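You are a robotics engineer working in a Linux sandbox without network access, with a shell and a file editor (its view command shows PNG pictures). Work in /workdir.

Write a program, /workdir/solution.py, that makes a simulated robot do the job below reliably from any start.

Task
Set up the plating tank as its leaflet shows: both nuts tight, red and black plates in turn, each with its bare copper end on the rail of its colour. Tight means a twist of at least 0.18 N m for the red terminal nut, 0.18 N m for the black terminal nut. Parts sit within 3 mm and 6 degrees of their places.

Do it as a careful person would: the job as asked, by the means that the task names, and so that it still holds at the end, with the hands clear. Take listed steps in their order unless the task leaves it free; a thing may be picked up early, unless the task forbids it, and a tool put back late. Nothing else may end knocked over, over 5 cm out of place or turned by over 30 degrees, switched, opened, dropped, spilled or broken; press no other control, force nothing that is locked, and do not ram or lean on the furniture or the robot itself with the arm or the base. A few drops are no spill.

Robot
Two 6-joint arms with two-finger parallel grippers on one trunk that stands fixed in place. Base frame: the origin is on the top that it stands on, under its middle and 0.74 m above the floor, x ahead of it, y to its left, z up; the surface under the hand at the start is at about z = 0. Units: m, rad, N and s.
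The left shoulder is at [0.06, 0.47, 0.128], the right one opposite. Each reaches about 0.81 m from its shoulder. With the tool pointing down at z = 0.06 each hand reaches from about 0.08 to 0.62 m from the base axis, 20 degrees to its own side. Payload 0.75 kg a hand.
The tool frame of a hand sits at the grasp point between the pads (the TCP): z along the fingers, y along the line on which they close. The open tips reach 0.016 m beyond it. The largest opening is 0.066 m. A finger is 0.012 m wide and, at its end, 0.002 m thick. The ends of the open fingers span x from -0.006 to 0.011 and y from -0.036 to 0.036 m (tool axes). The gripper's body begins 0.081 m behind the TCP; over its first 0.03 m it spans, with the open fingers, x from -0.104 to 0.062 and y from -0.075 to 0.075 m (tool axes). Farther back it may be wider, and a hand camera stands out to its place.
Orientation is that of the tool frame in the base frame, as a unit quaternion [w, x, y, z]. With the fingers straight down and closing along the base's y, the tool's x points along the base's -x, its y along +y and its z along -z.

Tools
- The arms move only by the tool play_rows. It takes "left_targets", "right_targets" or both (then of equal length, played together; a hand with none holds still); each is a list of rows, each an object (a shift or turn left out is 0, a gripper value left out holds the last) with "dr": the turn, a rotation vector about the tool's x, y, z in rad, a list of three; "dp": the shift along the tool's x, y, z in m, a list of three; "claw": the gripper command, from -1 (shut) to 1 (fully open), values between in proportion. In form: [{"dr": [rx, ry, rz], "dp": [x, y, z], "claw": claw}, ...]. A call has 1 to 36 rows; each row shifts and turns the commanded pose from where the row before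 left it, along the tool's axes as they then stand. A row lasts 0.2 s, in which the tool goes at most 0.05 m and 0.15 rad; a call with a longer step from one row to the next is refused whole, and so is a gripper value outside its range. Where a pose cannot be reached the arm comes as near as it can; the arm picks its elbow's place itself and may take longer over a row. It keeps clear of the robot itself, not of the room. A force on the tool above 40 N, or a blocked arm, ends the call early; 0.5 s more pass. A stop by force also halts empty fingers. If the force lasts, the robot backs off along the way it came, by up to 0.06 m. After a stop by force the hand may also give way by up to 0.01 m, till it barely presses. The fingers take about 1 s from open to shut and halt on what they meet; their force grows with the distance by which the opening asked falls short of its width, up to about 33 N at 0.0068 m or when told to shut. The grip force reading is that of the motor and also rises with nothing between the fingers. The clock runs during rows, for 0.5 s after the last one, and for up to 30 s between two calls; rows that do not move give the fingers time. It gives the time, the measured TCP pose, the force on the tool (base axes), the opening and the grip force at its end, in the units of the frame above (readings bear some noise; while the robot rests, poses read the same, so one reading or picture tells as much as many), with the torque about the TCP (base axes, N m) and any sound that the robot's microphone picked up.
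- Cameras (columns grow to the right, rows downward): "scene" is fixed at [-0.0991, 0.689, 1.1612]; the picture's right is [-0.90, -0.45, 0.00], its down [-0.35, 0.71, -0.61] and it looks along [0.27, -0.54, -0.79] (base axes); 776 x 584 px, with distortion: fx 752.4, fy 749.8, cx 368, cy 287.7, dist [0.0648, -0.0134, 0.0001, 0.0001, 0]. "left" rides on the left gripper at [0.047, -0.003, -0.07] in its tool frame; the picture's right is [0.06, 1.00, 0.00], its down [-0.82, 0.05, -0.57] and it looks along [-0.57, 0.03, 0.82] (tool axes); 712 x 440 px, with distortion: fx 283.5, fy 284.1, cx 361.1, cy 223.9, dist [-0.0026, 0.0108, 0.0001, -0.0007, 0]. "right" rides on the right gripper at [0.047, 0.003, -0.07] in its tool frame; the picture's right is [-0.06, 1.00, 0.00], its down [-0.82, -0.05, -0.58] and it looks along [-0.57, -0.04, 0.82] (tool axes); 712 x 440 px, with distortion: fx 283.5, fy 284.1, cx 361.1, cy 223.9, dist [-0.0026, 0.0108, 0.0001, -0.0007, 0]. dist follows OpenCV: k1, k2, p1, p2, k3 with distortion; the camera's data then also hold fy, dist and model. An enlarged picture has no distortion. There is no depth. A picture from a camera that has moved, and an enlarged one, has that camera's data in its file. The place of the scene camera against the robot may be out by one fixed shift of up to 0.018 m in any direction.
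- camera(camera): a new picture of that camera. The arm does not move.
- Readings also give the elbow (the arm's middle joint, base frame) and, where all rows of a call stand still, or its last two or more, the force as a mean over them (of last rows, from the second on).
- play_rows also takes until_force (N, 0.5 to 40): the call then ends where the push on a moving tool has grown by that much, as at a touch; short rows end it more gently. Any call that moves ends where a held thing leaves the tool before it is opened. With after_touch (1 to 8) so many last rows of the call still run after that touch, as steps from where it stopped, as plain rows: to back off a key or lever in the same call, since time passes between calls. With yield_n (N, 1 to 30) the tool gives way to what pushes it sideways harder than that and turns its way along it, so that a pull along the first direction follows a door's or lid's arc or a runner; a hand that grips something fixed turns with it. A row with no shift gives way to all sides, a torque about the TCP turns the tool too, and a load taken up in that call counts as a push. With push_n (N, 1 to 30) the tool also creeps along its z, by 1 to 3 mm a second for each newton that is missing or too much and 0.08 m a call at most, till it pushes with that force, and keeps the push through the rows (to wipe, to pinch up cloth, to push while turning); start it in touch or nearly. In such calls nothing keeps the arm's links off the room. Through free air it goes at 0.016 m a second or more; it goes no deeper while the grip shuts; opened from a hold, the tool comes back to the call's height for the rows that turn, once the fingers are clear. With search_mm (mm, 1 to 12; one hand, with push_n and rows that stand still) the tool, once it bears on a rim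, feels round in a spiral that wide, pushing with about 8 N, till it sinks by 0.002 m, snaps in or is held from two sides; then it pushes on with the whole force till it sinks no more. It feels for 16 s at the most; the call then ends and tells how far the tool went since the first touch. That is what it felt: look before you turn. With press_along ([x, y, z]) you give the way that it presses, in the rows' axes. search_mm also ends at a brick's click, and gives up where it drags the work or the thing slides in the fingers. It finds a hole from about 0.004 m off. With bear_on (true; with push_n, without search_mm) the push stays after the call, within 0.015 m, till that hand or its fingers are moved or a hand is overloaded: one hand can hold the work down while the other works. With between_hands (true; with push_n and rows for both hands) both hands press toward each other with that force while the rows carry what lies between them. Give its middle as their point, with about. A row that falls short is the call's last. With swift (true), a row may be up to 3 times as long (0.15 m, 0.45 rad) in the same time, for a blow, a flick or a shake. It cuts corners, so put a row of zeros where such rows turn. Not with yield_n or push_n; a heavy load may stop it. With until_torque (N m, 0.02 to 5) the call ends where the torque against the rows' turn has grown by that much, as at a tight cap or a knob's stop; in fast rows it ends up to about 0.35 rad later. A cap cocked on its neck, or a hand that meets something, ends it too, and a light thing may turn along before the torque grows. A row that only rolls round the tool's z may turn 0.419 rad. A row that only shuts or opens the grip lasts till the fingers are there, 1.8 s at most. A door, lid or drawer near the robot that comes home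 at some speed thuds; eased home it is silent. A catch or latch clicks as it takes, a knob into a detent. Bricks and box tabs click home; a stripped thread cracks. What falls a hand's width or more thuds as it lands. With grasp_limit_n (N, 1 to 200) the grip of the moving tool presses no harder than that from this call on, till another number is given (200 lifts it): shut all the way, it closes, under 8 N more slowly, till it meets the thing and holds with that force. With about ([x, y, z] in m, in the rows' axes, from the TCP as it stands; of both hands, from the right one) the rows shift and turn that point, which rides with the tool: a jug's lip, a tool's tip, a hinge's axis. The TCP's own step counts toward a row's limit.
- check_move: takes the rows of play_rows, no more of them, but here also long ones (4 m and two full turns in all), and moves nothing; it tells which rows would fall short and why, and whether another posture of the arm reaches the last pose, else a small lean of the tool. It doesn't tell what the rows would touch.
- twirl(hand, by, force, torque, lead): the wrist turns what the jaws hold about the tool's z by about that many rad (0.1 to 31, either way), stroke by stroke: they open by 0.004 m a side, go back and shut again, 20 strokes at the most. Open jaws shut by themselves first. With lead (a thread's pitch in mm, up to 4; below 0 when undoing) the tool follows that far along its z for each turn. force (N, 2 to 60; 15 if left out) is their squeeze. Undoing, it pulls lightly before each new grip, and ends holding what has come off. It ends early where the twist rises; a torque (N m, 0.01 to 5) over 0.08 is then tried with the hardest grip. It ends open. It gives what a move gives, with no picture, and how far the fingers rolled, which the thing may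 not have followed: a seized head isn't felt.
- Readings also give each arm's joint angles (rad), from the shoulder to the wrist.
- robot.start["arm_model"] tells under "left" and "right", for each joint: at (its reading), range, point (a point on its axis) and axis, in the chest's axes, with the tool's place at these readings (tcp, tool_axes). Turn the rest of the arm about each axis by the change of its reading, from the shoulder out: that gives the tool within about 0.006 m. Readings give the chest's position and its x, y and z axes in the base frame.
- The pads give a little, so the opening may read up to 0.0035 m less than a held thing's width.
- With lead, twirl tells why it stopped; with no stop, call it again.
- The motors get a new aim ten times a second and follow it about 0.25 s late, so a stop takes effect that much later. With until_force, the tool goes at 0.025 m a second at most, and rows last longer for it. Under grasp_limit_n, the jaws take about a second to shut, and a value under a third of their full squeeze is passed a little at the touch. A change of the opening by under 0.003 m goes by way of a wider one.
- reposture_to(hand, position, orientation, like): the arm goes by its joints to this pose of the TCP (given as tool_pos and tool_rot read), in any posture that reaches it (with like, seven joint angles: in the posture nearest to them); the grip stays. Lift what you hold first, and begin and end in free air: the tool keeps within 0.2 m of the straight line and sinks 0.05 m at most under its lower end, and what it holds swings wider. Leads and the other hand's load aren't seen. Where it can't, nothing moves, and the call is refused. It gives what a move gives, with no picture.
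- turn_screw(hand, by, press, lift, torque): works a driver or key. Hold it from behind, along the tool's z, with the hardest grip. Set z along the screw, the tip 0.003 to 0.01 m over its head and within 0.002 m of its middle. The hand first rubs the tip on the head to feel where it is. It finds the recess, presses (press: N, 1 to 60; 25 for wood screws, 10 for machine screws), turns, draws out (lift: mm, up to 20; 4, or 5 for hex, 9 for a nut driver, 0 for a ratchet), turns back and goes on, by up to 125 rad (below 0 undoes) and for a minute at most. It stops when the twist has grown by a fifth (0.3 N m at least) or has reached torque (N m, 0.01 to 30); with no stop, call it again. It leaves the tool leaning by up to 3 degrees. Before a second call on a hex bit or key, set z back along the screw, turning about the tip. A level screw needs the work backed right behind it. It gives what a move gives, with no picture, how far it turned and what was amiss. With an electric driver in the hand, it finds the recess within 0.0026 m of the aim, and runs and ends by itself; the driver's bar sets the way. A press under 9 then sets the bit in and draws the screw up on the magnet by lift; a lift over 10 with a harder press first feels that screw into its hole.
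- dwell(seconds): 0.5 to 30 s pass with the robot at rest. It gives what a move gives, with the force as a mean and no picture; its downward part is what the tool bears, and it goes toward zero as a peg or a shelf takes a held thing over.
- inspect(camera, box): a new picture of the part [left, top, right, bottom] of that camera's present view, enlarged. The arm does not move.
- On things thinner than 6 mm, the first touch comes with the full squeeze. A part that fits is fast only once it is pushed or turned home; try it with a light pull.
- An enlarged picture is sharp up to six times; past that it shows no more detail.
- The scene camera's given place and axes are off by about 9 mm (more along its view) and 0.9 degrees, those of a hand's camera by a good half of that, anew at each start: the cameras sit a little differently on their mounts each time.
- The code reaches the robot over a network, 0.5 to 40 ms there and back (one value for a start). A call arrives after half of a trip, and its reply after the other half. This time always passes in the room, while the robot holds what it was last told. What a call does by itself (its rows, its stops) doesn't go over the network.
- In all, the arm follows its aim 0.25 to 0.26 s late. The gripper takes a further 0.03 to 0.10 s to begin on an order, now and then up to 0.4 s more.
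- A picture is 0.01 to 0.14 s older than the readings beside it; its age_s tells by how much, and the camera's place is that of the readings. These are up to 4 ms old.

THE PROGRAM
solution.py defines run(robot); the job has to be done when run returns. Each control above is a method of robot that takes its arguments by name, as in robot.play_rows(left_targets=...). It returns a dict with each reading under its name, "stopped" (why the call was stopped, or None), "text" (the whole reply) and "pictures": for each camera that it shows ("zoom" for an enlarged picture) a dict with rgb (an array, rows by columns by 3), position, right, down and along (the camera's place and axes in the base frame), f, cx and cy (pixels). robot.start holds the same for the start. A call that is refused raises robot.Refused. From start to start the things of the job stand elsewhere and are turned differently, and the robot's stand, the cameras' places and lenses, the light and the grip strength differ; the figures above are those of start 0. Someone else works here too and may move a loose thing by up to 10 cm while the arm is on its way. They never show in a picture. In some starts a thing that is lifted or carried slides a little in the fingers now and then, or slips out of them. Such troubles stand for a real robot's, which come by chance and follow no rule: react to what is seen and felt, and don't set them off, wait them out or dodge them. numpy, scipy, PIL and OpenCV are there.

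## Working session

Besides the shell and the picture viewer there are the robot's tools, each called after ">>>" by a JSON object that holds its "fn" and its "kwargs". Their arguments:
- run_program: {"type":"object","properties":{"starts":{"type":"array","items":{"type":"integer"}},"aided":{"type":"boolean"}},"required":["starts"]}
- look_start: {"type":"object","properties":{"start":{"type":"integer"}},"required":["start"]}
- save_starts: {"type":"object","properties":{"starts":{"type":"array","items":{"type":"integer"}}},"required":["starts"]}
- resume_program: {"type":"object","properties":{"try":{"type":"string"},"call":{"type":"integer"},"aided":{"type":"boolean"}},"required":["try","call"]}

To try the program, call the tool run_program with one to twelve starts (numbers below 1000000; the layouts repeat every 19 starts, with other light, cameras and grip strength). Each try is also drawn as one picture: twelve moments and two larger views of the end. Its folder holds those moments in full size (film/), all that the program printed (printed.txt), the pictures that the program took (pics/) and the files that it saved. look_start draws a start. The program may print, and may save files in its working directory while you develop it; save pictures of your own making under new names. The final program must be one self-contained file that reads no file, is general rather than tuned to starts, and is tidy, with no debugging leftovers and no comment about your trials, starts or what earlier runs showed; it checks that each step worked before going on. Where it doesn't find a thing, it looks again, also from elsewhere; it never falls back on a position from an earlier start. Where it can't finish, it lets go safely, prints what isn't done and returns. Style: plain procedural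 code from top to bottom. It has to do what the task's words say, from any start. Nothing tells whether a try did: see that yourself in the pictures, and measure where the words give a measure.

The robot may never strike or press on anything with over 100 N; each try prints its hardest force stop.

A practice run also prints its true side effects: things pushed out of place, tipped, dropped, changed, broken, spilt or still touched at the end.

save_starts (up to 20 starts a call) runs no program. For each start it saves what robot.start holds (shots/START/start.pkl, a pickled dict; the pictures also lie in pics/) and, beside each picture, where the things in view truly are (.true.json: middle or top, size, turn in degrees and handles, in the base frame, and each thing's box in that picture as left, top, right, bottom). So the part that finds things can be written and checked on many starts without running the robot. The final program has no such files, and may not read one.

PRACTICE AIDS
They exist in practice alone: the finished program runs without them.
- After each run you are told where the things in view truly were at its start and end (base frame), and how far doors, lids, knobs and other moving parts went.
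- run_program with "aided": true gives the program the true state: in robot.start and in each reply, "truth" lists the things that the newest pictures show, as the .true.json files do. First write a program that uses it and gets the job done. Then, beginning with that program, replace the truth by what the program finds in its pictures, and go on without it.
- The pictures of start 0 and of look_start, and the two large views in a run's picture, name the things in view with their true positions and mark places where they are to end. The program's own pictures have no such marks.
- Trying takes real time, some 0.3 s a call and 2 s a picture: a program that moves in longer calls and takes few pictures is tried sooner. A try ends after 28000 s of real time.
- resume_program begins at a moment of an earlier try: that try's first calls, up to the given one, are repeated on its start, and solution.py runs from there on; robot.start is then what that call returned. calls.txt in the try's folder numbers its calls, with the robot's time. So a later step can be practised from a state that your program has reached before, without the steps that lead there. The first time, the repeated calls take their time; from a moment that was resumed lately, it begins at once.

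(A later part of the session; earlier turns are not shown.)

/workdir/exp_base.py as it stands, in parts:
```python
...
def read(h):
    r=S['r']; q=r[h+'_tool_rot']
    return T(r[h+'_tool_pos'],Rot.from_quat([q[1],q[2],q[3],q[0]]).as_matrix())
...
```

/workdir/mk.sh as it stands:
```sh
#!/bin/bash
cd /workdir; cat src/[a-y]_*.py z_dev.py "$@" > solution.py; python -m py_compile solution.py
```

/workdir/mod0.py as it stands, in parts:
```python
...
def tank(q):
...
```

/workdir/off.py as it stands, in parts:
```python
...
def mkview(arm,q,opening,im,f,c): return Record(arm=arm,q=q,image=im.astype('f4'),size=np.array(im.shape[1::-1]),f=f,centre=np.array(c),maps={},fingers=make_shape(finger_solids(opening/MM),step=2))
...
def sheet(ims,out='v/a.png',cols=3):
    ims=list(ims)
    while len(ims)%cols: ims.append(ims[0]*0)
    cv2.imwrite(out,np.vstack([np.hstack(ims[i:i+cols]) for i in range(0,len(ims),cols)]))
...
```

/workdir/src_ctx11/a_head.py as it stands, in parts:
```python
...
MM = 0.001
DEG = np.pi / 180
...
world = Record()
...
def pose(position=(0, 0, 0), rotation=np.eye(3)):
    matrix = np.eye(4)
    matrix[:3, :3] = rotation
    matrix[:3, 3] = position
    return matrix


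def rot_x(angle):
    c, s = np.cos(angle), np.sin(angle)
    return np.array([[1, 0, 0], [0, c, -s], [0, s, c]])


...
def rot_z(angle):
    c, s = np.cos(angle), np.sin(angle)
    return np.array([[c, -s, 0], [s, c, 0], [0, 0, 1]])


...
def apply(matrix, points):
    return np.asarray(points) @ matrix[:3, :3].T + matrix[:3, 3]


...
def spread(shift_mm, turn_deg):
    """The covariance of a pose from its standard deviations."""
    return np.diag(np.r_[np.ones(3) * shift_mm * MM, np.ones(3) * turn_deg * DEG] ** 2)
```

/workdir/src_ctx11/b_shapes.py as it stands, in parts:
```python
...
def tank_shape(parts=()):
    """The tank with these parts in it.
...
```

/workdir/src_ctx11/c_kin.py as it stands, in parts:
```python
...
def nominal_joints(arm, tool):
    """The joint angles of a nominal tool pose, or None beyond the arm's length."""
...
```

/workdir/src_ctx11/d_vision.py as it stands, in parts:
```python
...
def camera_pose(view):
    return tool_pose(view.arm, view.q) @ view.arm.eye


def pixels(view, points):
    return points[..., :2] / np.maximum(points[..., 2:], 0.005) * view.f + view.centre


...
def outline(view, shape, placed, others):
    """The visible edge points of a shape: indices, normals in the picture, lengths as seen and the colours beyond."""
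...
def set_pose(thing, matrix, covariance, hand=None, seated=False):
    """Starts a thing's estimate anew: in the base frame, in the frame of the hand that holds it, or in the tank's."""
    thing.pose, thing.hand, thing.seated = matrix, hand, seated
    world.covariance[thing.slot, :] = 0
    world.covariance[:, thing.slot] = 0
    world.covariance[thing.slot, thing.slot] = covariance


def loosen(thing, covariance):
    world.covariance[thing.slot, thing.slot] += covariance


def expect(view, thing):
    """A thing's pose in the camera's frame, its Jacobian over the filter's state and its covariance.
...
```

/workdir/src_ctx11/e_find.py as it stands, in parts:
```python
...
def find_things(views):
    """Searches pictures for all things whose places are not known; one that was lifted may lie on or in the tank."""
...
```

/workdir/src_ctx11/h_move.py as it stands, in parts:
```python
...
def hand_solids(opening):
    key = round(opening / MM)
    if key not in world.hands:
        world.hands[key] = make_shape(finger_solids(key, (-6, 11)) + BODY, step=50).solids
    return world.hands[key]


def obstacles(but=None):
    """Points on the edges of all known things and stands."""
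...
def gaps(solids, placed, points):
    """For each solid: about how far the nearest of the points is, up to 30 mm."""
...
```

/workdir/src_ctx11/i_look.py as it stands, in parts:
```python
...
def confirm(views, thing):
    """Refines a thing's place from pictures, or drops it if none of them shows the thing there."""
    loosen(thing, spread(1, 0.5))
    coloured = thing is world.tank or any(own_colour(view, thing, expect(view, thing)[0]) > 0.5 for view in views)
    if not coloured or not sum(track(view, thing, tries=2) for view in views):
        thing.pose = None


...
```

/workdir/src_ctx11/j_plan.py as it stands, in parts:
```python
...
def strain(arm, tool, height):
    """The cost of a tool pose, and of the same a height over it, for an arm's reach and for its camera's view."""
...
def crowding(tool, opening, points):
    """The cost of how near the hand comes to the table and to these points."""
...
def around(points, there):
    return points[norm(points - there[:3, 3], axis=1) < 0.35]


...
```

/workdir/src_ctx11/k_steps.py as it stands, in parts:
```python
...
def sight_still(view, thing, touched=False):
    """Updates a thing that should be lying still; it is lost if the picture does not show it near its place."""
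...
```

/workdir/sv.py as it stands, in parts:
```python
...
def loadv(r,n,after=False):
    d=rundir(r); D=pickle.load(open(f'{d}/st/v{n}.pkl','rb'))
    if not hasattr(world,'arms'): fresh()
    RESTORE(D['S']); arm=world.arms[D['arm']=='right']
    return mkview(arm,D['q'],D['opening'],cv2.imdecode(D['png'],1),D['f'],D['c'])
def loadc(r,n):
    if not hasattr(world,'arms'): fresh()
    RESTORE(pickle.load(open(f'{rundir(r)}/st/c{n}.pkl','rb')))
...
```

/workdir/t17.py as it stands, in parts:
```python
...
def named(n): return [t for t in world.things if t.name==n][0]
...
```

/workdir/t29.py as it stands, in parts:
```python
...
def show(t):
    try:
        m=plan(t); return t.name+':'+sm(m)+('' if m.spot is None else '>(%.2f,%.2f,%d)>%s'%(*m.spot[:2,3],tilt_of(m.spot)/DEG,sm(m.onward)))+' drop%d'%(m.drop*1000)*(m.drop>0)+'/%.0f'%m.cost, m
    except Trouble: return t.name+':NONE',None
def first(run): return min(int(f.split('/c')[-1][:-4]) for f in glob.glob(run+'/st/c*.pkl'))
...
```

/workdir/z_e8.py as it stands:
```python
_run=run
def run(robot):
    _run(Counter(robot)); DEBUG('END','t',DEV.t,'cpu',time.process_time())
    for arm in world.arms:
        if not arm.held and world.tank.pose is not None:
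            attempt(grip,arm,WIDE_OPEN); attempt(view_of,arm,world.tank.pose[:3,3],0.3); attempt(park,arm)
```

View /workdir/runs/034_start208/film.png

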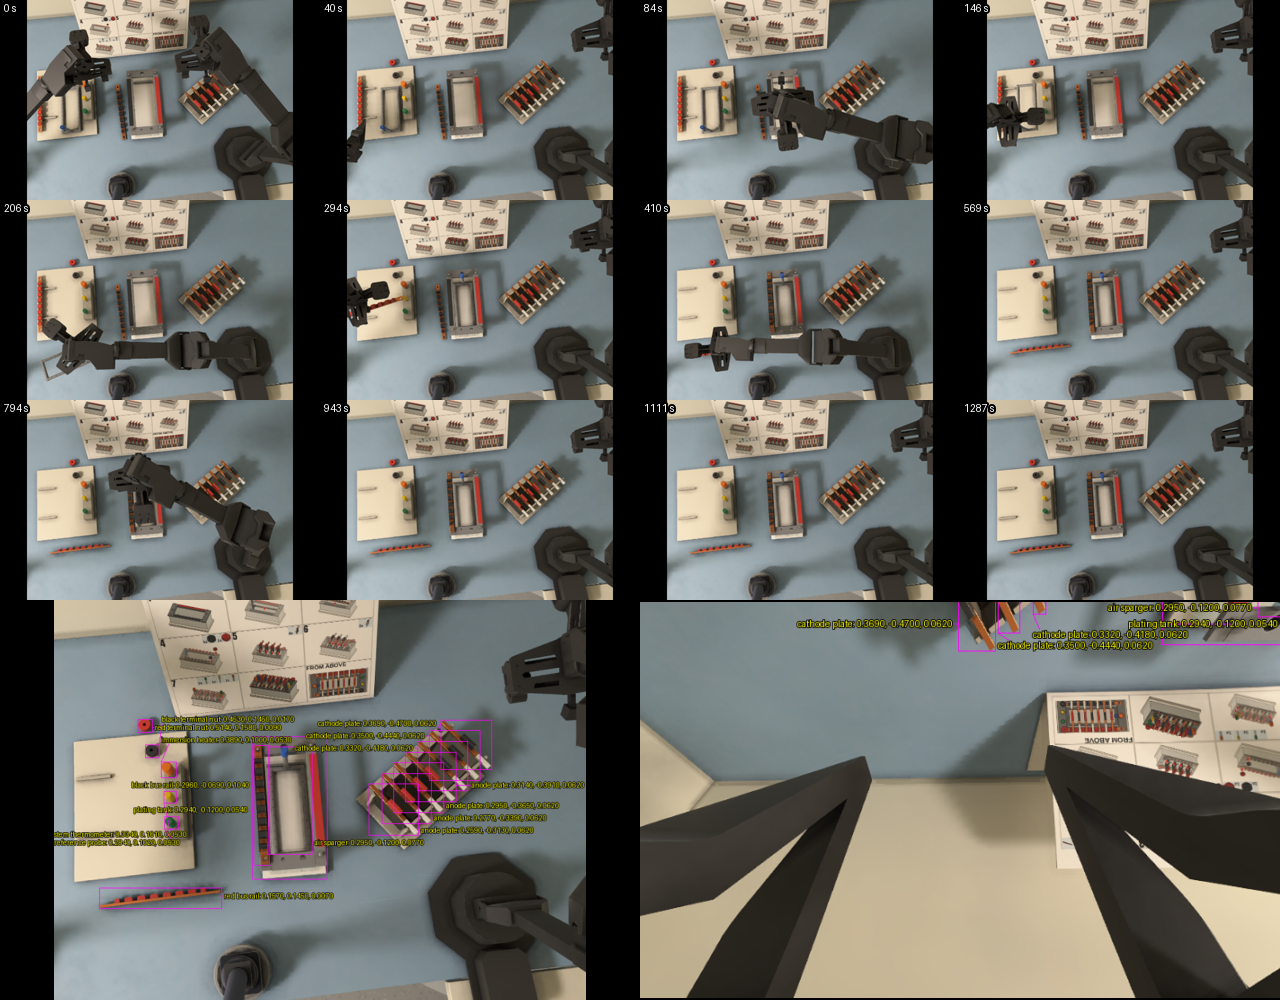

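```bash
cd /workdir; ls runs/034_start208/pics | grep png | tr '\n' ' '; echo; ls runs/034_start211/pics | grep png | tail -5; cat mont.py | head -20; sed -n '1,3p' runs/034_start208/calls.txt | cut -c1-300; grep -n -i "stop" runs/034_start208/calls.txt | cut -c1-200
```

```text
000_left.png 000_right.png 000_scene.png 010_zoom.png 012_zoom.png 015_zoom.png 020_zoom.png 023_zoom.png 030_zoom.png 033_zoom.png 035_zoom.png 040_zoom.png 043_zoom.png 049_zoom.png 055_zoom.png 058_zoom.png 060_zoom.png 076_zoom.png 080_zoom.png 083_zoom.png 091_zoom.png 101_zoom.png 107_zoom.png 110_zoom.png 113_zoom.png 127_zoom.png 129_zoom.png 137_zoom.png 145_zoom.png 147_zoom.png 170_zoom.png 180_zoom.png 187_zoom.png 189_zoom.png 194_zoom.png 204_zoom.png 209_zoom.png 213_zoom.png 221_zoom.png 229_zoom.png 238_zoom.png 241_zoom.png 245_zoom.png 256_zoom.png 259_zoom.png 262_zoom.png 275_zoom.png 279_zoom.png 282_zoom.png 284_zoom.png 299_zoom.png 311_zoom.png 313_zoom.png 315_zoom.png 319_zoom.png 325_zoom.png 327_zoom.png 329_zoom.png 332_zoom.png 335_zoom.png 340_zoom.png 344_zoom.png 346_zoom.png 348_zoom.png 351_zoom.png 357_zoom.png 359_zoom.png 361_zoom.png 365_zoom.png 367_zoom.png 372_zoom.png 378_zoom.png 380_zoom.png 382_zoom.png 385_zoom.png 391_zoom.png 395_zoom.png 397_zoom.png 400_zoom.png 402_zoom.png 408_zoom.png 411_zoom.png 413_zoom.png 415_zoom.png 419_zoom.png 424_zoom.png 426_zoom.png 428_zoom.png 431_zoom.png 434_zoom.png 439_zoom.png 442_zoom.png 444_zoom.png 446_zoom.png 450_zoom.png 455_zoom.png 457_zoom.png 459_zoom.png 462_zoom.png 464_zoom.png 470_zoom.png 473_zoom.png 475_zoom.png 477_zoom.png 480_zoom.png 487_zoom.png 489_zoom.png 491_zoom.png 494_zoom.png 496_zoom.png 502_zoom.png 505_zoom.png 507_zoom.png 509_zoom.png 512_zoom.png 517_zoom.png 519_zoom.png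 522_zoom.png 525_zoom.png 527_zoom.png 531_zoom.png 534_zoom.png 536_zoom.png 538_zoom.png 542_zoom.png 547_zoom.png 549_zoom.png 551_zoom.png 554_zoom.png 556_zoom.png 561_zoom.png 564_zoom.png 566_zoom.png 568_zoom.png 571_zoom.png 577_zoom.png 579_zoom.png 581_zoom.png 585_zoom.png 587_zoom.png 591_zoom.png 
954_zoom.png
978_zoom.png
989_zoom.png
996_zoom.png
998_zoom.png
import cv2,sys,numpy as np
# usage: mont.py out cols width files...
out,cols,w=sys.argv[1],int(sys.argv[2]),int(sys.argv[3]); fs=sys.argv[4:]
ims=[]
for f in fs:
    im=cv2.imread(f); h=int(im.shape[0]*w/im.shape[1]); im=cv2.resize(im,(w,h),interpolation=cv2.INTER_AREA if w<im.shape[1] else cv2.INTER_CUBIC)
    cv2.putText(im,f.split('/')[-1][:-4],(4,14),0,0.45,(0,255,255),1); ims.append(im)
H=max(i.shape[0] for i in ims)
ims=[np.pad(i,((0,H-i.shape[0]),(0,0),(0,0))) for i in ims]
while len(ims)%cols: ims.append(np.zeros_like(ims[0]))
cv2.imwrite(out,np.vstack([np.hstack(ims[i:i+cols]) for i in range(0,len(ims),cols)]))
1 1.4 s play_rows
2 2.3 s play_rows
3 3.0 s reposture_to
```

```bash
cd /workdir && P=runs/034_start208/pics; python mont.py v/a.png 3 520 $P/{204,209,213,221,229,238,241,245,256,259,262,275}_zoom.png; python mont.py v/b.png 3 520 $P/{279,282,284,299,311,313}_zoom.png; sed -n '225,275p' runs/034_start208/calls.txt | tr '\n' ';'
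```

```text
225 384.3 s inspect;226 385.8 s play_rows;227 386.6 s play_rows;228 386.6 s inspect;229 387.4 s play_rows;230 388.1 s play_rows;231 388.8 s play_rows;232 389.5 s play_rows;233 390.2 s play_rows;234 391.0 s play_rows;235 391.7 s play_rows;236 392.4 s play_rows;237 393.1 s play_rows;238 394.2 s play_rows;239 396.1 s play_rows;240 396.1 s inspect;241 397.1 s play_rows;242 398.9 s play_rows;243 403.2 s play_rows;244 403.3 s inspect;245 406.0 s play_rows;246 406.7 s play_rows;247 406.7 s inspect;248 408.3 s play_rows;249 408.3 s inspect;250 409.1 s play_rows;251 409.8 s play_rows;252 410.5 s play_rows;253 411.2 s play_rows;254 411.9 s play_rows;255 412.6 s play_rows;256 413.4 s play_rows;257 414.1 s play_rows;258 414.8 s play_rows;259 415.5 s play_rows;260 416.6 s play_rows;261 418.4 s play_rows;262 421.3 s play_rows;263 421.3 s inspect;264 422.0 s play_rows;265 422.7 s play_rows;266 424.2 s play_rows;267 425.0 s play_rows;268 425.7 s reposture_to;269 431.6 s play_rows;270 432.4 s play_rows;271 433.1 s reposture_to;272 440.8 s play_rows;273 444.0 s play_rows;274 444.0 s inspect;275 447.0 s play_rows;
```

View /workdir/v/a.png

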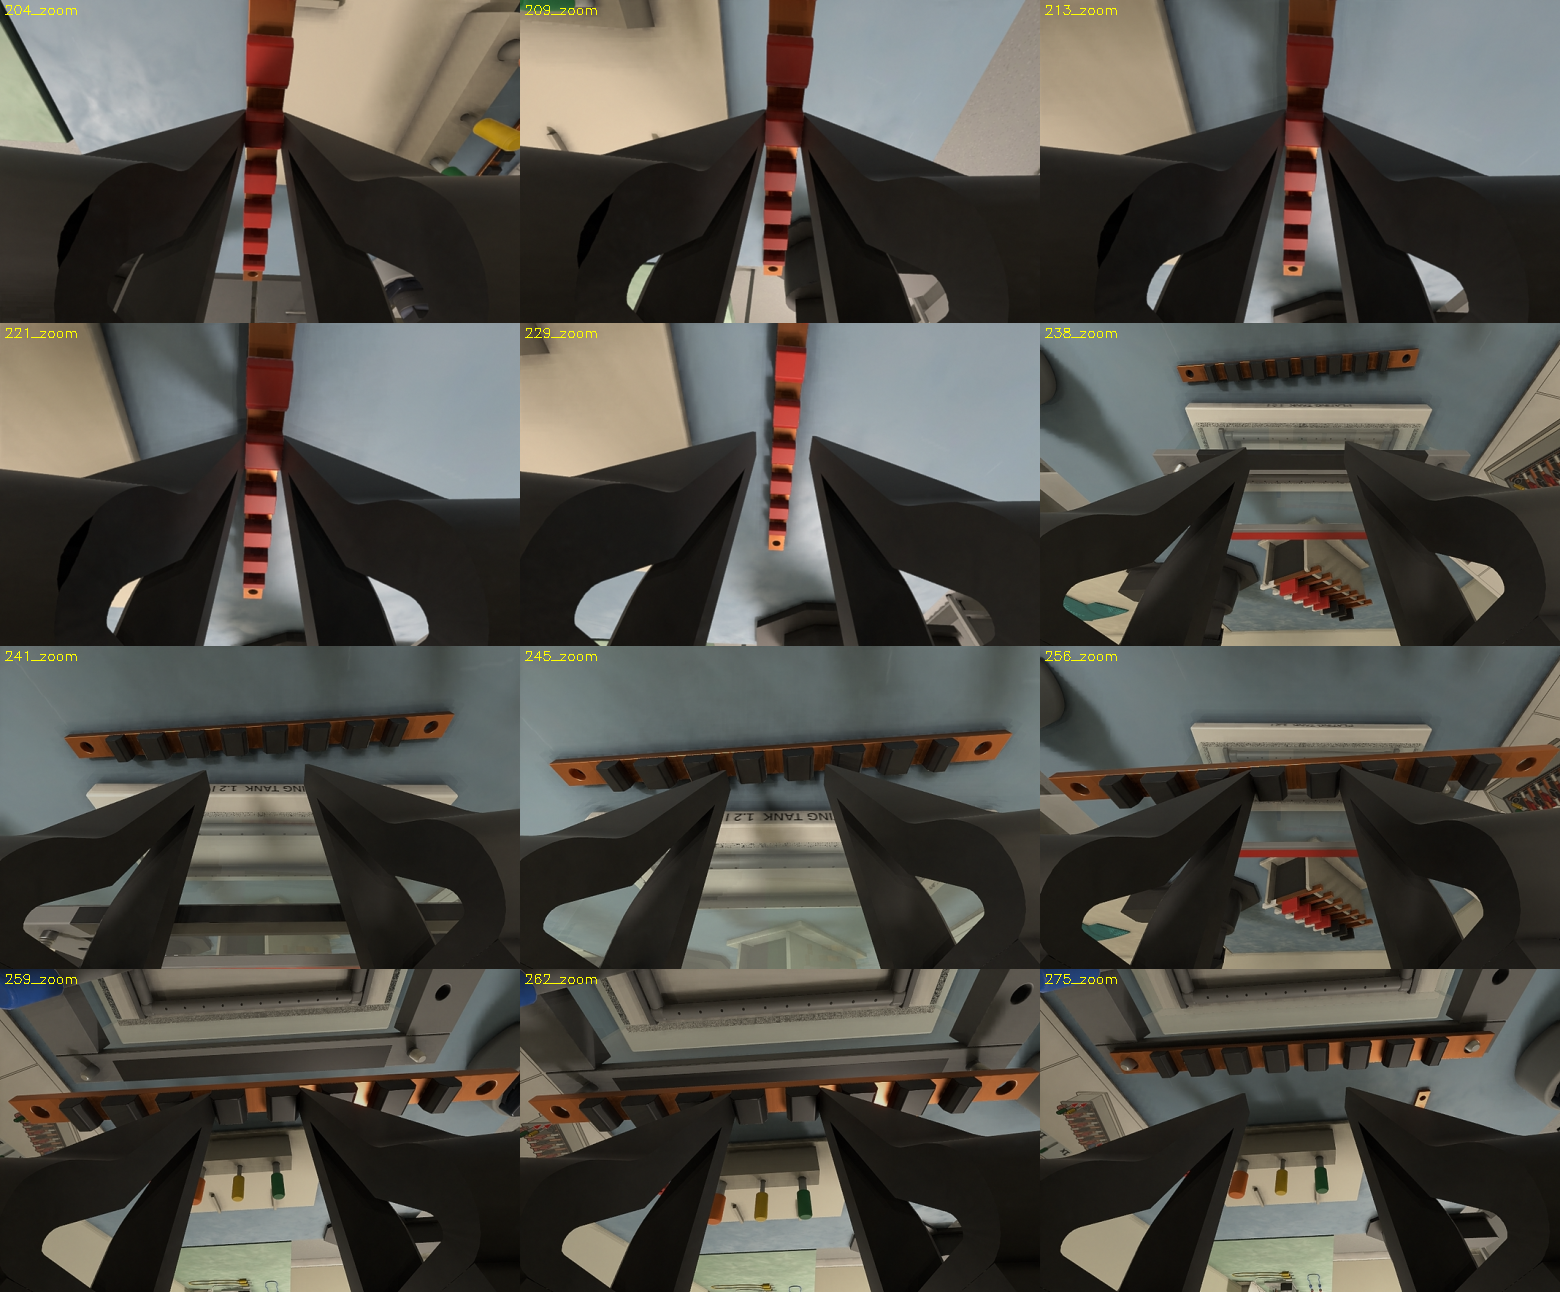

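View /workdir/v/b.png

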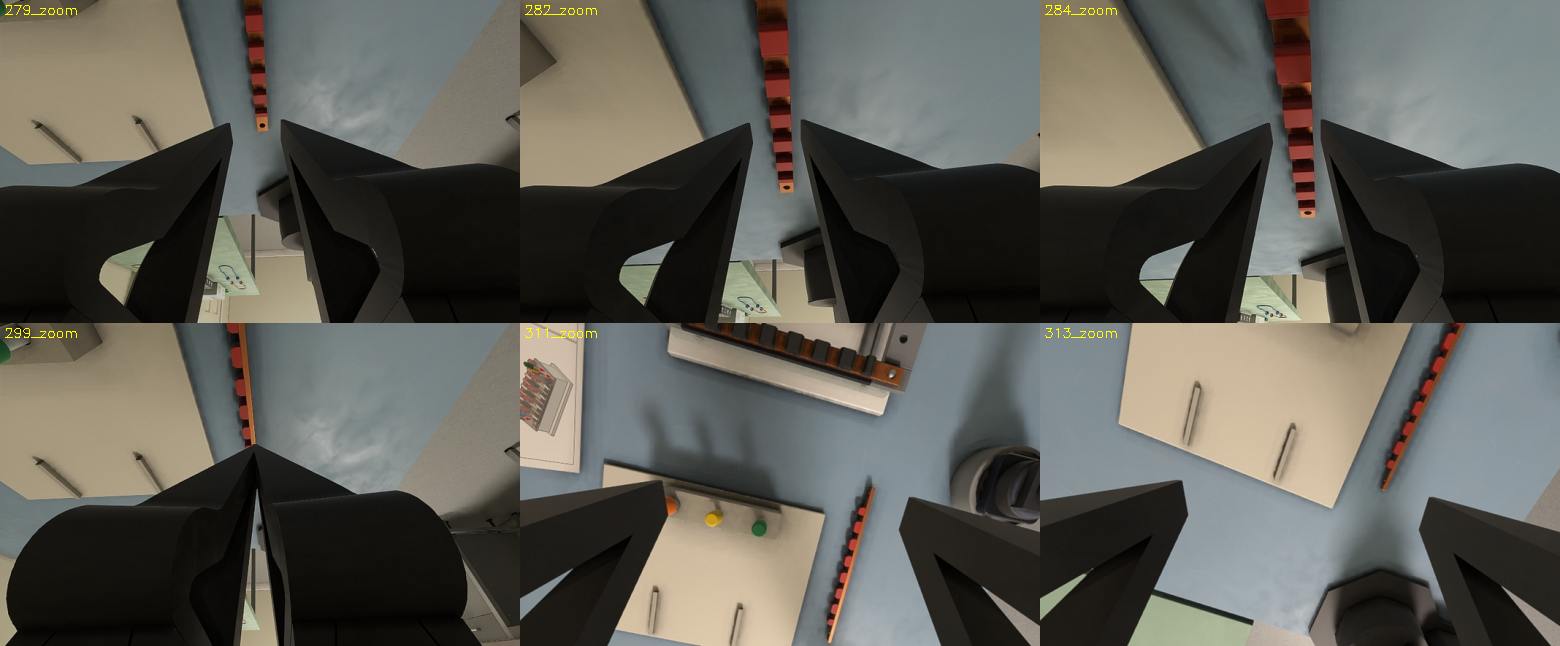

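```bash
cd /workdir && export OMP_NUM_THREADS=1 OPENBLAS_NUM_THREADS=1; cat > t48.py <<'E'
from t29 import *
run='runs/033_start18'; loadc(run,first(run))
for n in ('sparger','black rail'):
    t=named(n); t.pose=t.place; t.seated=True; t.done=True
t=named('red rail')
for yaw in (90,-90):
    R=rot_z(yaw*DEG)@rot_x(90*DEG)
    if R[0,2]>0: break
t.pose=pose(np.array([0.157,0.145,0.0068])-R@[0,0,.0065],R)
pts=around(obstacles(t),t.pose)
for arm in world.arms:
    for g in t.grasps:
        tool=t.pose@g.tool
        if tool[2,2]<-0.5 and abs(tool[2,1])<.25:
            q=nominal_joints(arm,tool)
            print(arm.name,g.lean,g.yaw,'cost %.1f strain %.1f crowd %.1f'%(g.cost,strain(arm,tool,t.lift),crowding(tool,g.opening,pts)),None if q is None else q.round(2),(gaps(hand_solids(g.opening),tool,pts)*1000).round())
for f in (0,2,6):
    t.failures=f; print(f,show(t)[0])
E
python t48.py; grep -h "^plan.*rail" runs/028_start*/debug.txt runs/029_start175/debug.txt
```

```text
left -56 90 cost 18.0 strain 0.0 crowd 52.1 [0.97 0.39 1.91 0.51 1.25 0.71] [30. 30. 30. 30. 19. 30.  1. -1.]
left -48 90 cost 17.7 strain 0.0 crowd 146.9 [0.92 0.47 1.86 0.58 1.35 0.64] [ 30.  30.  30.  27.  12.  30.   0. -11.]
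left -40 90 cost 16.6 strain 0.0 crowd 244.1 [0.89 0.55 1.81 0.64 1.46 0.59] [ 30.  30.  30.  15.   6.  30.   0. -12.]
left 40 270 cost 16.6 strain 5.4 crowd 148.8 [ 0.89  0.53  1.82  0.64  1.46 -2.55] [ 30.  30.  30.  30.  12.  11.  30. -12.]
left 48 270 cost 17.7 strain 2.7 crowd 141.7 [ 0.93  0.45  1.87  0.58  1.36 -2.5 ] [ 30.  30.  30.  30.  16.  11.  30. -11.]
left 56 270 cost 18.0 strain 1.0 crowd 8.3 [ 0.98  0.38  1.91  0.51  1.25 -2.43] [30. 30. 30. 30. 25. 11. 30.  4.]
right -56 90 cost 18.0 strain inf crowd 52.1 None [30. 30. 30. 30. 19. 30.  1. -1.]
right -48 90 cost 17.7 strain inf crowd 146.9 None [ 30.  30.  30.  27.  12.  30.   0. -11.]
right -40 90 cost 16.6 strain inf crowd 244.1 None [ 30.  30.  30.  15.   6.  30.   0. -12.]
right 40 270 cost 16.6 strain inf crowd 148.8 None [ 30.  30.  30.  30.  12.  11.  30. -12.]
right 48 270 cost 17.7 strain inf crowd 141.7 None [ 30.  30.  30.  30.  16.  11.  30. -11.]
right 56 270 cost 18.0 strain inf crowd 8.3 None [30. 30. 30. 30. 25. 11. 30.  4.]
0 red rail:L56w/30
2 red rail:L56w/31
6 red rail:L56w/32
plan black rail left 0 0 2.46 direct
plan red rail left -16 270 5.75 direct
plan black rail left 0 180 2.64 direct
plan red rail left -16 90 5.89 direct
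plan red rail left 32 180 4.61 direct
plan black rail left 8 180 3.29 direct
plan red rail left 32 0 4.64 direct
plan black rail left 8 180 3.48 direct
plan red rail left 0 180 2.46 direct
plan black rail left 8 0 3.28 direct
plan red rail left 8 0 2.92 direct
plan black rail left -8 180 3.47 direct
plan black rail left 0 0 2.46 direct
plan red rail left 0 0 2.51 direct
plan black rail left 0 180 2.74 direct
plan red rail left 0 180 2.74 direct
plan red rail left 0 180 2.51 direct
plan black rail left 8 180 3.27 direct
plan red rail left 8 180 2.93 direct
```

```bash
cd /workdir && cat > z_e17.py <<'E'
STEPS = ['sparger', 'rail']
E
./mk.sh z_e17.py z_e8.py
```

```text
(no output)
```

>>> {"fn": "run_program", "kwargs": {"starts": [208]}}

```text
start 208: the program ran to its end; ended at 625 s after 376 calls; force stops 0; side effects: none; picture: runs/035_start208/film.png
truly, at the start (base frame, m): plating tank middle [0.294, -0.12, 0.054], turned 178.0 degrees; air sparger middle [0.314, 0.173, 0.069], turned -1.0 degrees; red bus rail middle [0.351, 0.289, 0.023], turned -1.0 degrees; black bus rail middle [0.284, -0.021, 0.007], turned 2.0 degrees; anode plate middle [0.259, -0.313, 0.062], turned -55.0 degrees; cathode plate middle [0.332, -0.418, 0.062], turned -55.0 degrees; anode plate middle [0.277, -0.339, 0.062], turned -55.0 degrees; cathode plate middle [0.35, -0.444, 0.062], turned -55.0 degrees; anode plate middle [0.295, -0.365, 0.062], turned -55.0 degrees; cathode plate middle [0.369, -0.47, 0.062], turned -55.0 degrees; anode plate middle [0.314, -0.391, 0.062], turned -55.0 degrees; immersion heater middle [0.389, 0.1, 0.053], turned -91.0 degrees; stem thermometer middle [0.334, 0.101, 0.053], turned -91.0 degrees; reference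 probe middle [0.284, 0.102, 0.053], turned -91.0 degrees; red terminal nut middle [0.514, 0.158, 0.009], turned -173.0 degrees; black terminal nut middle [0.453, 0.145, 0.017], turned -167.0 degrees
truly, at the end (base frame, m): plating tank middle [0.294, -0.12, 0.054], turned 178.0 degrees; air sparger middle [0.295, -0.117, 0.077], turned 178.0 degrees; red bus rail middle [0.293, -0.17, 0.103], turned -2.0 degrees; black bus rail middle [0.296, -0.069, 0.103], turned -2.0 degrees; anode plate middle [0.259, -0.313, 0.062], turned -55.0 degrees; cathode plate middle [0.332, -0.418, 0.062], turned -55.0 degrees; anode plate middle [0.277, -0.339, 0.062], turned -55.0 degrees; cathode plate middle [0.35, -0.444, 0.062], turned -55.0 degrees; anode plate middle [0.295, -0.365, 0.062], turned -55.0 degrees; cathode plate middle [0.369, -0.47, 0.062], turned -55.0 degrees; anode plate middle [0.314, -0.391, 0.062], turned -55.0 degrees; immersion heater middle [0.389, 0.1, 0.053], turned -91.0 degrees; stem thermometer middle [0.334, 0.101, 0.053], turned -91.0 degrees; reference probe middle [0.284, 0.102, 0.053], turned -91.0 degrees; red terminal nut middle [0.514, 0.158, 0.009], turned -173.0 degrees; black terminal nut middle [0.453, 0.145, 0.017], turned -167.0 degrees
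Trouble: the black rail is not where it was.
Not done: red plate 1, red plate 2, red plate 3, red plate 4, black plate 1, black plate 2, black plate 3, heater, probe, thermometer, red nut, black nut.
```

```bash
cd /workdir && grep -n "^=====\|TROUBLE\|^plan\|^placed" runs/035_start208/debug.txt | cut -c1-140; awk '/^===== sparger/{n++} n==2' runs/035_start208/debug.txt | awk '/^===== (red|black)/{exit} {print}' | grep -v "^follow\|^lower\|^settle" | cut -c1-170
```

```text
285:===== sparger call 36 t 103.3 cpu 18.23
286:plan sparger left 0 90 3.91 [420. 405.   0.]
362:===== sparger call 83 t 176.8 cpu 20.62
363:plan sparger left 48 105 3.9 direct
567:placed sparger 1.61 0.27 [-0.2 -1.7 -0.2 -0.4  0.5 -4.7]
568:===== red rail call 200 t 277.6 cpu 23.48
569:plan red rail left 0 180 3.18 [150. 135.   0.]
632:===== red rail call 237 t 326.8 cpu 26.52
633:plan red rail right 8 0 2.93 direct
715:placed red rail 0.53 0.06 [-0.2  0.2  0.5  7.1 -0.  -1.1]
716:===== black rail call 280 t 385.0 cpu 29.08
717:plan black rail right -8 90 4.51 direct
733:TROUBLE the black rail is not where it was
815:===== black rail call 321 t 512.4 cpu 39.94
816:plan black rail right -8 270 5.01 direct
891:placed black rail 1.47 0.06 [   0.2   -1.4    0.1    0.8  -16.9 3140.7]
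===== sparger call 83 t 176.8 cpu 20.62
plan sparger left 48 105 3.9 direct
view 20 left call 86 [339.4 375.1 201.9]
sight sparger 0 0.92 0.49 0.49 0.58 [-0.1 -0.7 -0.1 -2.8  3.2  2. ] [1. 1. 1. 9. 9. 9.]
view 21 left call 88 [339.6 376.4 173.5]
sight sparger 0 0.94 0.48 0.48 0.56 [ 0.4 -0.   0.5  0.4 -0.7  0.2] [1. 1. 1. 5. 5. 6.]
view 22 left call 92 [338.8 376.3 143.3]
sight sparger 0 0.95 0.43 0.43 2.58 [-0.2 -0.9  0.5 -1.  -1.2 -2. ] [1. 1. 1. 4. 4. 5.]
gripped sparger 12.4 14.0 [-0.5  1.2 -0.2 -2.3  0.4 -0.2] 33.2
view 23 left call 105 [340.1 377.1 225.4]
sight sparger 0 0.88 0.23 0.23 0.06 [-0.2  0.2 -0.4  0.1  0.6  0.2] [ 3.  5.  3. 36. 29. 26.]
slid [ 0.4 -0.   0.5  0.6  0.1  0.6]
view 24 left call 108 [ 382.3 -119.5  256.7]
sight sparger 0 0.9 0.18 0.18 0.18 [-0.1  0.1 -0.5  0.1  1.2  0.3] [ 1.  2.  1. 12.  9. 10.]
slid [0.2 0.  0.7 1.5 0.5 1.3]
sight tank 0 1.0 0.2 0.22 0.1 [-0.  -0.1  0.1  0.4 -0.1  1.5] [2. 2. 2. 6. 6. 5.]
view 25 left call 117 [ 386.4 -116.7  205.7]
sight sparger 0 0.81 0.2 0.2 0.07 [-0.1  0.1 -0.2 -1.1  0.1  1.1] [ 1.  2.  1. 12.  9.  9.]
slid [ 0.2  0.   0.9  2.5 -0.5  0.9]
sight tank 0 0.93 0.2 0.22 7.56 [-1.1 -1.5 -0.6 -0.3 -1.5  4.7] [1. 1. 1. 4. 5. 5.]
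line_up sparger 83.0 1.96
view 26 left call 124 [ 384.6 -117.3  212.8]
sight sparger 0 0.48 0.09 0.09 0.35 [ 0.3 -0.2  0.3 -5.  -3.6  1.7] [ 1.  2.  1. 11.  9.  9.]
sight sparger 1 0.92 0.19 0.19 1.54 [-2.2  6.4 -3.7 59.9 22.1  0.7] [ 6. 10.  5. 69. 57. 52.]
slid [-1.3  0.1  1.9  7.2 62.3  5.3]
sight tank 0 0.98 0.18 0.19 2.65 [ 0.9  0.1 -0.5 -0.8 -0.7 -0.1] [1. 1. 1. 4. 5. 4.]
line_up sparger 83.0 6.81
view 27 left call 132 [ 384.  -117.5  215.7]
sight sparger 0 0.73 0.17 0.17 0.09 [ 0.1 -0.1 -0.3 -0.2 -0.2  0.3] [ 1.  2.  1. 14. 11. 12.]
sight sparger 1 0.76 0.18 0.18 0.06 [ 0.1  0.  -0.6 -1.8  0.2  2.6] [ 6. 10.  6. 70. 57. 52.]
sight sparger 2 0.77 0.18 0.18 0.02 [ 0.1  0.  -0.7 -2.5 -0.   3.2] [ 19.  29.  15. 208. 166. 149.]
slid [-1.6  0.2  2.1  7.3 61.9  5. ]
sight tank 0 0.87 0.21 0.22 11.03 [ 1.4  1.2  0.7  2.3 -0.5 -2.4] [1. 1. 1. 4. 5. 4.]
line_up sparger 83.0 1.07
view 28 left call 136 [ 384.9 -118.   216.3]
sight sparger 0 0.89 0.21 0.21 0.04 [ 0.1 -0.  -0.2 -0.7 -0.2 -0.2] [ 1.  2.  1. 12.  9. 10.]
slid [-1.7  0.2  2.2  7.2 61.2  5.1]
sight tank 0 0.9 0.24 0.25 0.48 [ 0.1  0.3  0.2  0.6  0.5 -0.6] [1. 1. 1. 4. 4. 4.]
line_up sparger 83.0 0.39
left sparger 70.12 [-1.8  1.7 69.   5.9  4.7  2.6]
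view 29 left call 148 [ 385.1 -118.1  214.4]
sight sparger 0 0.86 0.2 0.2 0.01 [-0.   0.1 -0.1  0.1  0.4  0.2] [ 1.  2.  1. 12.  9.  9.]
slid [-1.7  0.2  2.3  7.5 61.4  5.2]
sight tank 0 0.85 0.22 0.24 0.46 [-0.1 -0.3  0.  -0.1 -0.2  0.6] [1. 1. 1. 4. 4. 4.]
line_up sparger 83.0 0.79
view 30 left call 176 [ 385.2 -117.8  144.3]
sight sparger 0 0.87 0.21 0.21 0.03 [-0.   0.1 -0.1  0.8  0.7  0.6] [ 1.  2.  1. 12.  9.  9.]
slid [-1.7  0.2  2.3  8.1 62.2  5.2]
sight tank 0 0.99 0.58 0.6 3.32 [-0.1  0.2  0.7 -1.1  1.7 -1.7] [1. 1. 0. 3. 4. 3.]
line_up sparger 8.0 1.17
view 31 left call 185 [ 386.7 -118.1  141.4]
sight sparger 0 0.83 0.2 0.2 0.04 [ 0.  -0.  -0.1 -0.8  0.   0.6] [ 1.  2.  1. 11.  9.  9.]
slid [-1.8  0.2  2.4  8.6 61.8  4.9]
sight tank 0 0.97 0.57 0.59 1.96 [ 0.  -0.5 -0.1 -2.2  0.2 -0.1] [0. 0. 0. 3. 3. 3.]
line_up sparger 8.0 2.73
view 32 left call 192 [ 384.9 -117.6  138.8]
sight sparger 0 0.91 0.22 0.22 0.01 [0.  0.1 0.  1.1 0.1 0.2] [ 1.  2.  1. 11.  9.  9.]
slid [-1.8  0.2  2.3  8.5 62.9  4.6]
sight tank 0 0.98 0.58 0.61 2.01 [ 0.5 -0.2 -0.  -2.1 -0.3 -0.4] [0. 0. 0. 3. 3. 3.]
line_up sparger 8.0 0.71
left sparger -0.56 [-0.1 -0.1 -0.2 -0.2 -2.8  2.5]
view 33 left call 199 [ 384.3 -116.8  189.2]
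sight tank 0 0.97 0.56 0.63 0.25 [-0.1  0.1  0.1 -0.4  0.5 -0.9] [0. 0. 0. 3. 3. 3.]
sight sparger 0 0.89 0.46 0.46 3.48 [-0.2 -2.2 -0.2 -0.5  3.4 -7.5] [ 1.  1.  1. 27. 27. 27.]
placed sparger 1.61 0.27 [-0.2 -1.7 -0.2 -0.4  0.5 -4.7]
```

```bash
cd /workdir && export OMP_NUM_THREADS=1 OPENBLAS_NUM_THREADS=1; cat > t49.py <<'E'
from t29 import *
TR={'032_start190':(2,1,-155),'032_start191':(-1,-2,115),'032_start192':(-1,0,-15),'032_start193':(0,1,-15),'032_start194':(0,-1,17),'032_start195':(1,-1,167),'032_start196':(0,0,-178),'032_start197':(1,0,-89),'032_start198':(-2,1,-7),'032_start199':(1,0,105),'032_start200':(0,1,-160),'032_start201':(0,2,-80),'033_start0':(1,-1,-153),'033_start3':(-1,0,-16),'033_start15':(1,1,-164),'033_start18':(2,0,178),'035_start208':(1,3,178)}
f=lambda v:'(%4.1f %4.1f %4.1f)'%tuple(v) if len(v)==3 else '(%4.1f %4.1f)'%tuple(v)
for r,(dx,dy,yaw) in TR.items():
    run='runs/'+r; L=open(run+'/debug.txt').read().split('\n'); k=max(i for i,l in enumerate(L) if l.startswith('placed sparger'))
    n=int([l for l in L[:k] if l.startswith('view')][-1].split()[1]); last=int([l for l in L if l.startswith('view')][-1].split()[1]); o=[]
    for xy in (0,3):
        v=loadv(run,n); t=named('sparger'); loosen(t,spread([xy,xy,0],0))
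        sight_still(v,world.tank); sight_still(v,t,True); o.append(f((t.pose-t.place)[:3,3]/MM))
    if not r.startswith('032'):
        for m in (last-1,last):
            v=loadv(run,m); t=named('sparger'); t.done=False; world.tank.model=tank_shape([p for p in world.things if p.done]); set_pose(t,t.pose,spread([3,3,0.3],1),seated=True)
            sight_still(v,world.tank); sight_still(v,t,True); o.append('top'+f((t.pose-t.place)[:3,3]/MM))
    print(r,'true',f((rot_z(-yaw*DEG)@[dx,dy,0])[:2]),*o,[l for l in L[:k] if l.startswith('plan')][-1][13:],flush=True)
E
python t49.py
```

```text
032_start190 true (-2.2 -0.1) (-1.3  0.5 -0.3) (-1.5  0.3 -0.2) left -16 270 0.61 direct
032_start191 true (-1.4  1.8) (-0.8  1.2 -0.5) (-0.9  1.4 -0.5) right 0 255 0.23 direct
032_start192 true (-1.0 -0.3) (-0.4  0.3 -0.1) (-0.5  0.3 -0.1) left 0 90 0.39 direct
032_start193 true (-0.3  1.0) ( 0.6  0.8 -0.2) ( 0.7  0.7 -0.2) left 8 90 0.3 direct
032_start194 true (-0.3 -1.0) ( 0.7 -0.7 -0.2) ( 0.6 -0.8 -0.2) left 8 90 1.28 direct
032_start195 true (-1.2  0.7) (-0.3  1.0 -0.0) (-0.3  1.2 -0.0) left 8 90 1.15 direct
032_start196 true ( 0.0  0.0) ( 0.4  0.2 -0.1) ( 0.5  0.1 -0.1) left 24 90 1.01 direct
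032_start197 true ( 0.0  1.0) ( 0.5  0.8 -0.2) ( 0.4  0.7 -0.2) left 24 90 1.07 direct
032_start198 true (-2.1  0.7) (-1.0  0.4 -0.3) (-1.0  0.5 -0.3) left 8 90 0.21 direct
032_start199 true (-0.3 -1.0) ( 0.3 -1.5  0.4) ( 0.5 -1.6  0.4) left 32 240 3.27 direct
032_start200 true (-0.3 -0.9) ( 0.9 -0.6  0.1) ( 0.8 -0.7  0.1) left 24 90 0.93 direct
032_start201 true (-2.0  0.3) (-0.8  0.3 -0.5) (-0.8  0.4 -0.5) left 8 90 0.25 direct
033_start0 true (-0.4  1.3) ( 0.4  0.7  0.3) ( 0.3  0.5  0.3) top( 0.3  0.7  0.2) top( 0.4  0.8  0.2) left -16 285 1.44 direct
033_start3 true (-1.0 -0.3) (-0.3  0.3  0.1) (-0.2  0.3  0.1) top( 0.5  0.3  0.1) top( 0.4  0.1  0.1) left 0 90 0.23 direct
033_start15 true (-1.2 -0.7) (-0.1 -0.4 -0.2) (-0.1 -0.4 -0.2) top(-0.1 -0.6 -0.2) top(-0.1 -0.3 -0.2) left -16 270 1.1 direct
033_start18 true (-2.0 -0.1) (-0.7 -0.1 -0.1) (-0.9 -0.2 -0.0) top(-0.5 -0.2 -0.0) top(-0.8 -0.1 -0.0) right -8 270 1.12 direct
035_start208 true (-0.9 -3.0) (-0.2 -1.7 -0.2) (-0.3 -2.2 -0.1) top( 0.1 -2.5 -0.2) top(-0.0 -2.5 -0.2) left 48 105 3.9 direct
```

```bash
cd /workdir && export OMP_NUM_THREADS=1 OPENBLAS_NUM_THREADS=1; cat runs/034_start208/pics/311_zoom.json; grep -n "def mkview" -A4 off.py; mkdir -p keep208 && cp runs/034_start208/pics/{29,3,4,5}*_zoom.* keep208/; cat > t50.py <<'E'
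from t29 import *
import json,off,os
run='runs/035_start208'; loadv(run,1); eyes=[a.eye for a in world.arms]
def pic(f):
    d=json.load(open(f[:-4]+'.json')); R=cv2.Rodrigues(cv2.Rodrigues(np.array([d['right'],d['down'],d['along']]).T)[0])[0]
    return d,pose(d['position'],R),cv2.imread(f)[...,::-1].copy()
fs=[f for f in sorted(glob.glob('keep208/*.png')) if int(os.path.basename(f)[:3])>=311]
def views(k):
    V=[]
    for f,a in zip(fs[10*k:10*k+10],[0]*4+[1]*4+[1,0]):
        d,C,im=pic(f); arm=world.arms[a]; V.append(mkview(arm,nominal_joints(arm,C@inv(eyes[a])),0.066,im,d['f'],np.array([d['cx'],d['cy']])))
    return V
if __name__=='__main__':
  for k in range(len(fs)//10):
    loadc(run,237); t=named('black rail'); set_pose(t,t.place,spread(1,1),seated=True); t.done=True; world.tank.model=tank_shape([p for p in world.things if p.done])
    t=named('red rail'); t.pose=None; t.failures=k+1; world.random=np.random.default_rng(k); V=views(k); confirm(V,world.tank); find_things(V)
    print(k,None if t.pose is None else (t.pose[:3,3].round(4),t.pose[:3,2].round(2),t.pose[:3,0].round(2),show(t)[0]),flush=True)
E
python t50.py
```

```text
{"position": [0.279, 0.0434, 0.431], "right": [-0.9859, -0.1647, 0.0329], "down": [-0.1475, 0.943, 0.2985], "along": [-0.0802, 0.2894, -0.9539], "f": 425.9, "cx": 362.8, "cy": 336.1, "age_s": 0.137}23:def mkview(arm,q,opening,im,f,c): return Record(arm=arm,q=q,image=im.astype('f4'),size=np.array(im.shape[1::-1]),f=f,centre=np.array(c),maps={},fingers=make_shape(finger_solids(opening/MM),step=2))
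24-def load_new(d):
25-    D=pickle.load(open(d+'/data.pkl','rb')); set_up(Record(start=D['start']))
26-    return [mkview(world.arms[v[0]=='right'],*v[1:]) for v in D['views']]
27-def load_survey(s):
0 (array([0.1546, 0.1438, 0.0085]), array([ 0.96, -0.  , -0.27]), array([0.01, 1.  , 0.01]), 'red rail:NONE')
1 (array([0.1549, 0.1435, 0.0091]), array([ 0.95, -0.  , -0.3 ]), array([0.01, 1.  , 0.  ]), 'red rail:NONE')
2 (array([0.155 , 0.1438, 0.0093]), array([ 0.96, -0.01, -0.28]), array([0.01, 1.  , 0.  ]), 'red rail:NONE')
3 (array([0.1548, 0.1443, 0.0104]), array([ 0.95, -0.  , -0.3 ]), array([0.01, 1.  , 0.  ]), 'red rail:NONE')
4 (array([0.1554, 0.1435, 0.0102]), array([ 0.96, -0.01, -0.29]), array([0.01, 1.  , 0.  ]), 'red rail:NONE')
5 (array([0.1549, 0.144 , 0.0089]), array([ 0.97, -0.  , -0.23]), array([ 0.,  1., -0.]), 'red rail:NONE')
6 (array([0.155 , 0.1434, 0.0091]), array([ 0.96, -0.01, -0.28]), array([0.01, 1.  , 0.  ]), 'red rail:NONE')
7 (array([0.1548, 0.1444, 0.01  ]), array([ 0.96, -0.  , -0.28]), array([ 0.,  1., -0.]), 'red rail:NONE')
8 (array([0.1546, 0.1444, 0.0107]), array([ 0.97, -0.  , -0.26]), array([0.01, 1.  , 0.01]), 'red rail:NONE')
```

```bash
cd /workdir && export OMP_NUM_THREADS=1 OPENBLAS_NUM_THREADS=1; grep -n "def overlay" -A14 off.py; cat > t51.py <<'E'
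from t50 import *
loadc(run,237); t=named('black rail'); set_pose(t,t.place,spread(1,1),seated=True); t.done=True; world.tank.model=tank_shape([p for p in world.things if p.done])
off.VERB|={'track','found'}
t=named('red rail'); t.pose=None; t.failures=1; V=views(0); confirm(V,world.tank); find_things(V); ims=[]
for v in V:
    P=expect(v,t)[0]; c=pixels(v,apply(P,[0.07,0,0]))
    if (c>40).all() and (c<v.size-40).all():
        Z=5; M=np.array([[Z,0,250-Z*c[0]],[0,Z,250-Z*c[1]]]); im=cv2.warpAffine(v.image.astype('u1'),M,(500,500),flags=cv2.INTER_CUBIC)
        idx=outline(v,t.shape,P,[])[0]
        for p in pixels(v,apply(P,t.shape.points[idx])): cv2.circle(im,tuple((M@[*p,1]).round().astype(int).tolist()),1,(0,255,0),-1)
        cv2.putText(im,str(camera_pose(v)[:3,3].round(2)),(5,18),0,.6,(0,255,255),2); ims.append(im)
sheet(ims,cols=3)
E
python t51.py | grep rail
```

```text
34:def overlay(view,things=None,z=1):
35-    im=np.ascontiguousarray(view.image[:,:,::-1].astype('u1')); im=cv2.resize(im,None,fx=z,fy=z,interpolation=cv2.INTER_CUBIC)
36-    for t in [None]+[t for t in (things or world.things) if t.pose is not None and (t.hand is None or t.hand is view.arm)]:
37-        sh=view.fingers if t is None else t.shape; M=expect(view,t)[0]; i=outline(view,sh,M,scenery(view,t) if t else [])[0]
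38-        for u in pixels(view,apply(M,sh.points[i])): cv2.circle(im,(int((u[0]+.5)*z*16-8),int((u[1]+.5)*z*16-8)),10,(0,255,0) if t else (255,255,0),-1,cv2.LINE_AA,4)
39-    return im
40-def sheet(ims,out='v/a.png',cols=3):
41-    ims=list(ims)
42-    while len(ims)%cols: ims.append(ims[0]*0)
43-    cv2.imwrite(out,np.vstack([np.hstack(ims[i:i+cols]) for i in range(0,len(ims),cols)]))
44-DEBUG_IF=bool
found red rail 0.766 0.912 0.737
track red rail left 0.947 0.673 5.497 [ -2.   0.   0.  33.   2. -14.] [ 3.  3.  3. 16. 16. 28.]
track red rail left 0.754 0.061 1.061 [-2.  1.  0.  2. -1.  1.] [ 2.  3.  2. 12.  7. 16.]
track red rail left 0.742 0.015 1.134 [-3.  2.  1.  0. -1.  3.] [ 3.  3.  3. 12.  8. 17.]
track red rail right 0.877 0.387 0.53 [-0. -0. -1.  7.  1.  1.] [ 2.  2.  2. 12.  7. 16.]
track red rail right 0.554 0.268 0.804 [-0. -0. -1.  8.  1. -1.] [ 2.  2.  2. 10.  7. 15.]
track red rail left 0.851 0.127 0.417 [ 1. -0. -0.  3.  0.  1.] [ 2.  2.  2. 10.  6. 14.]
```

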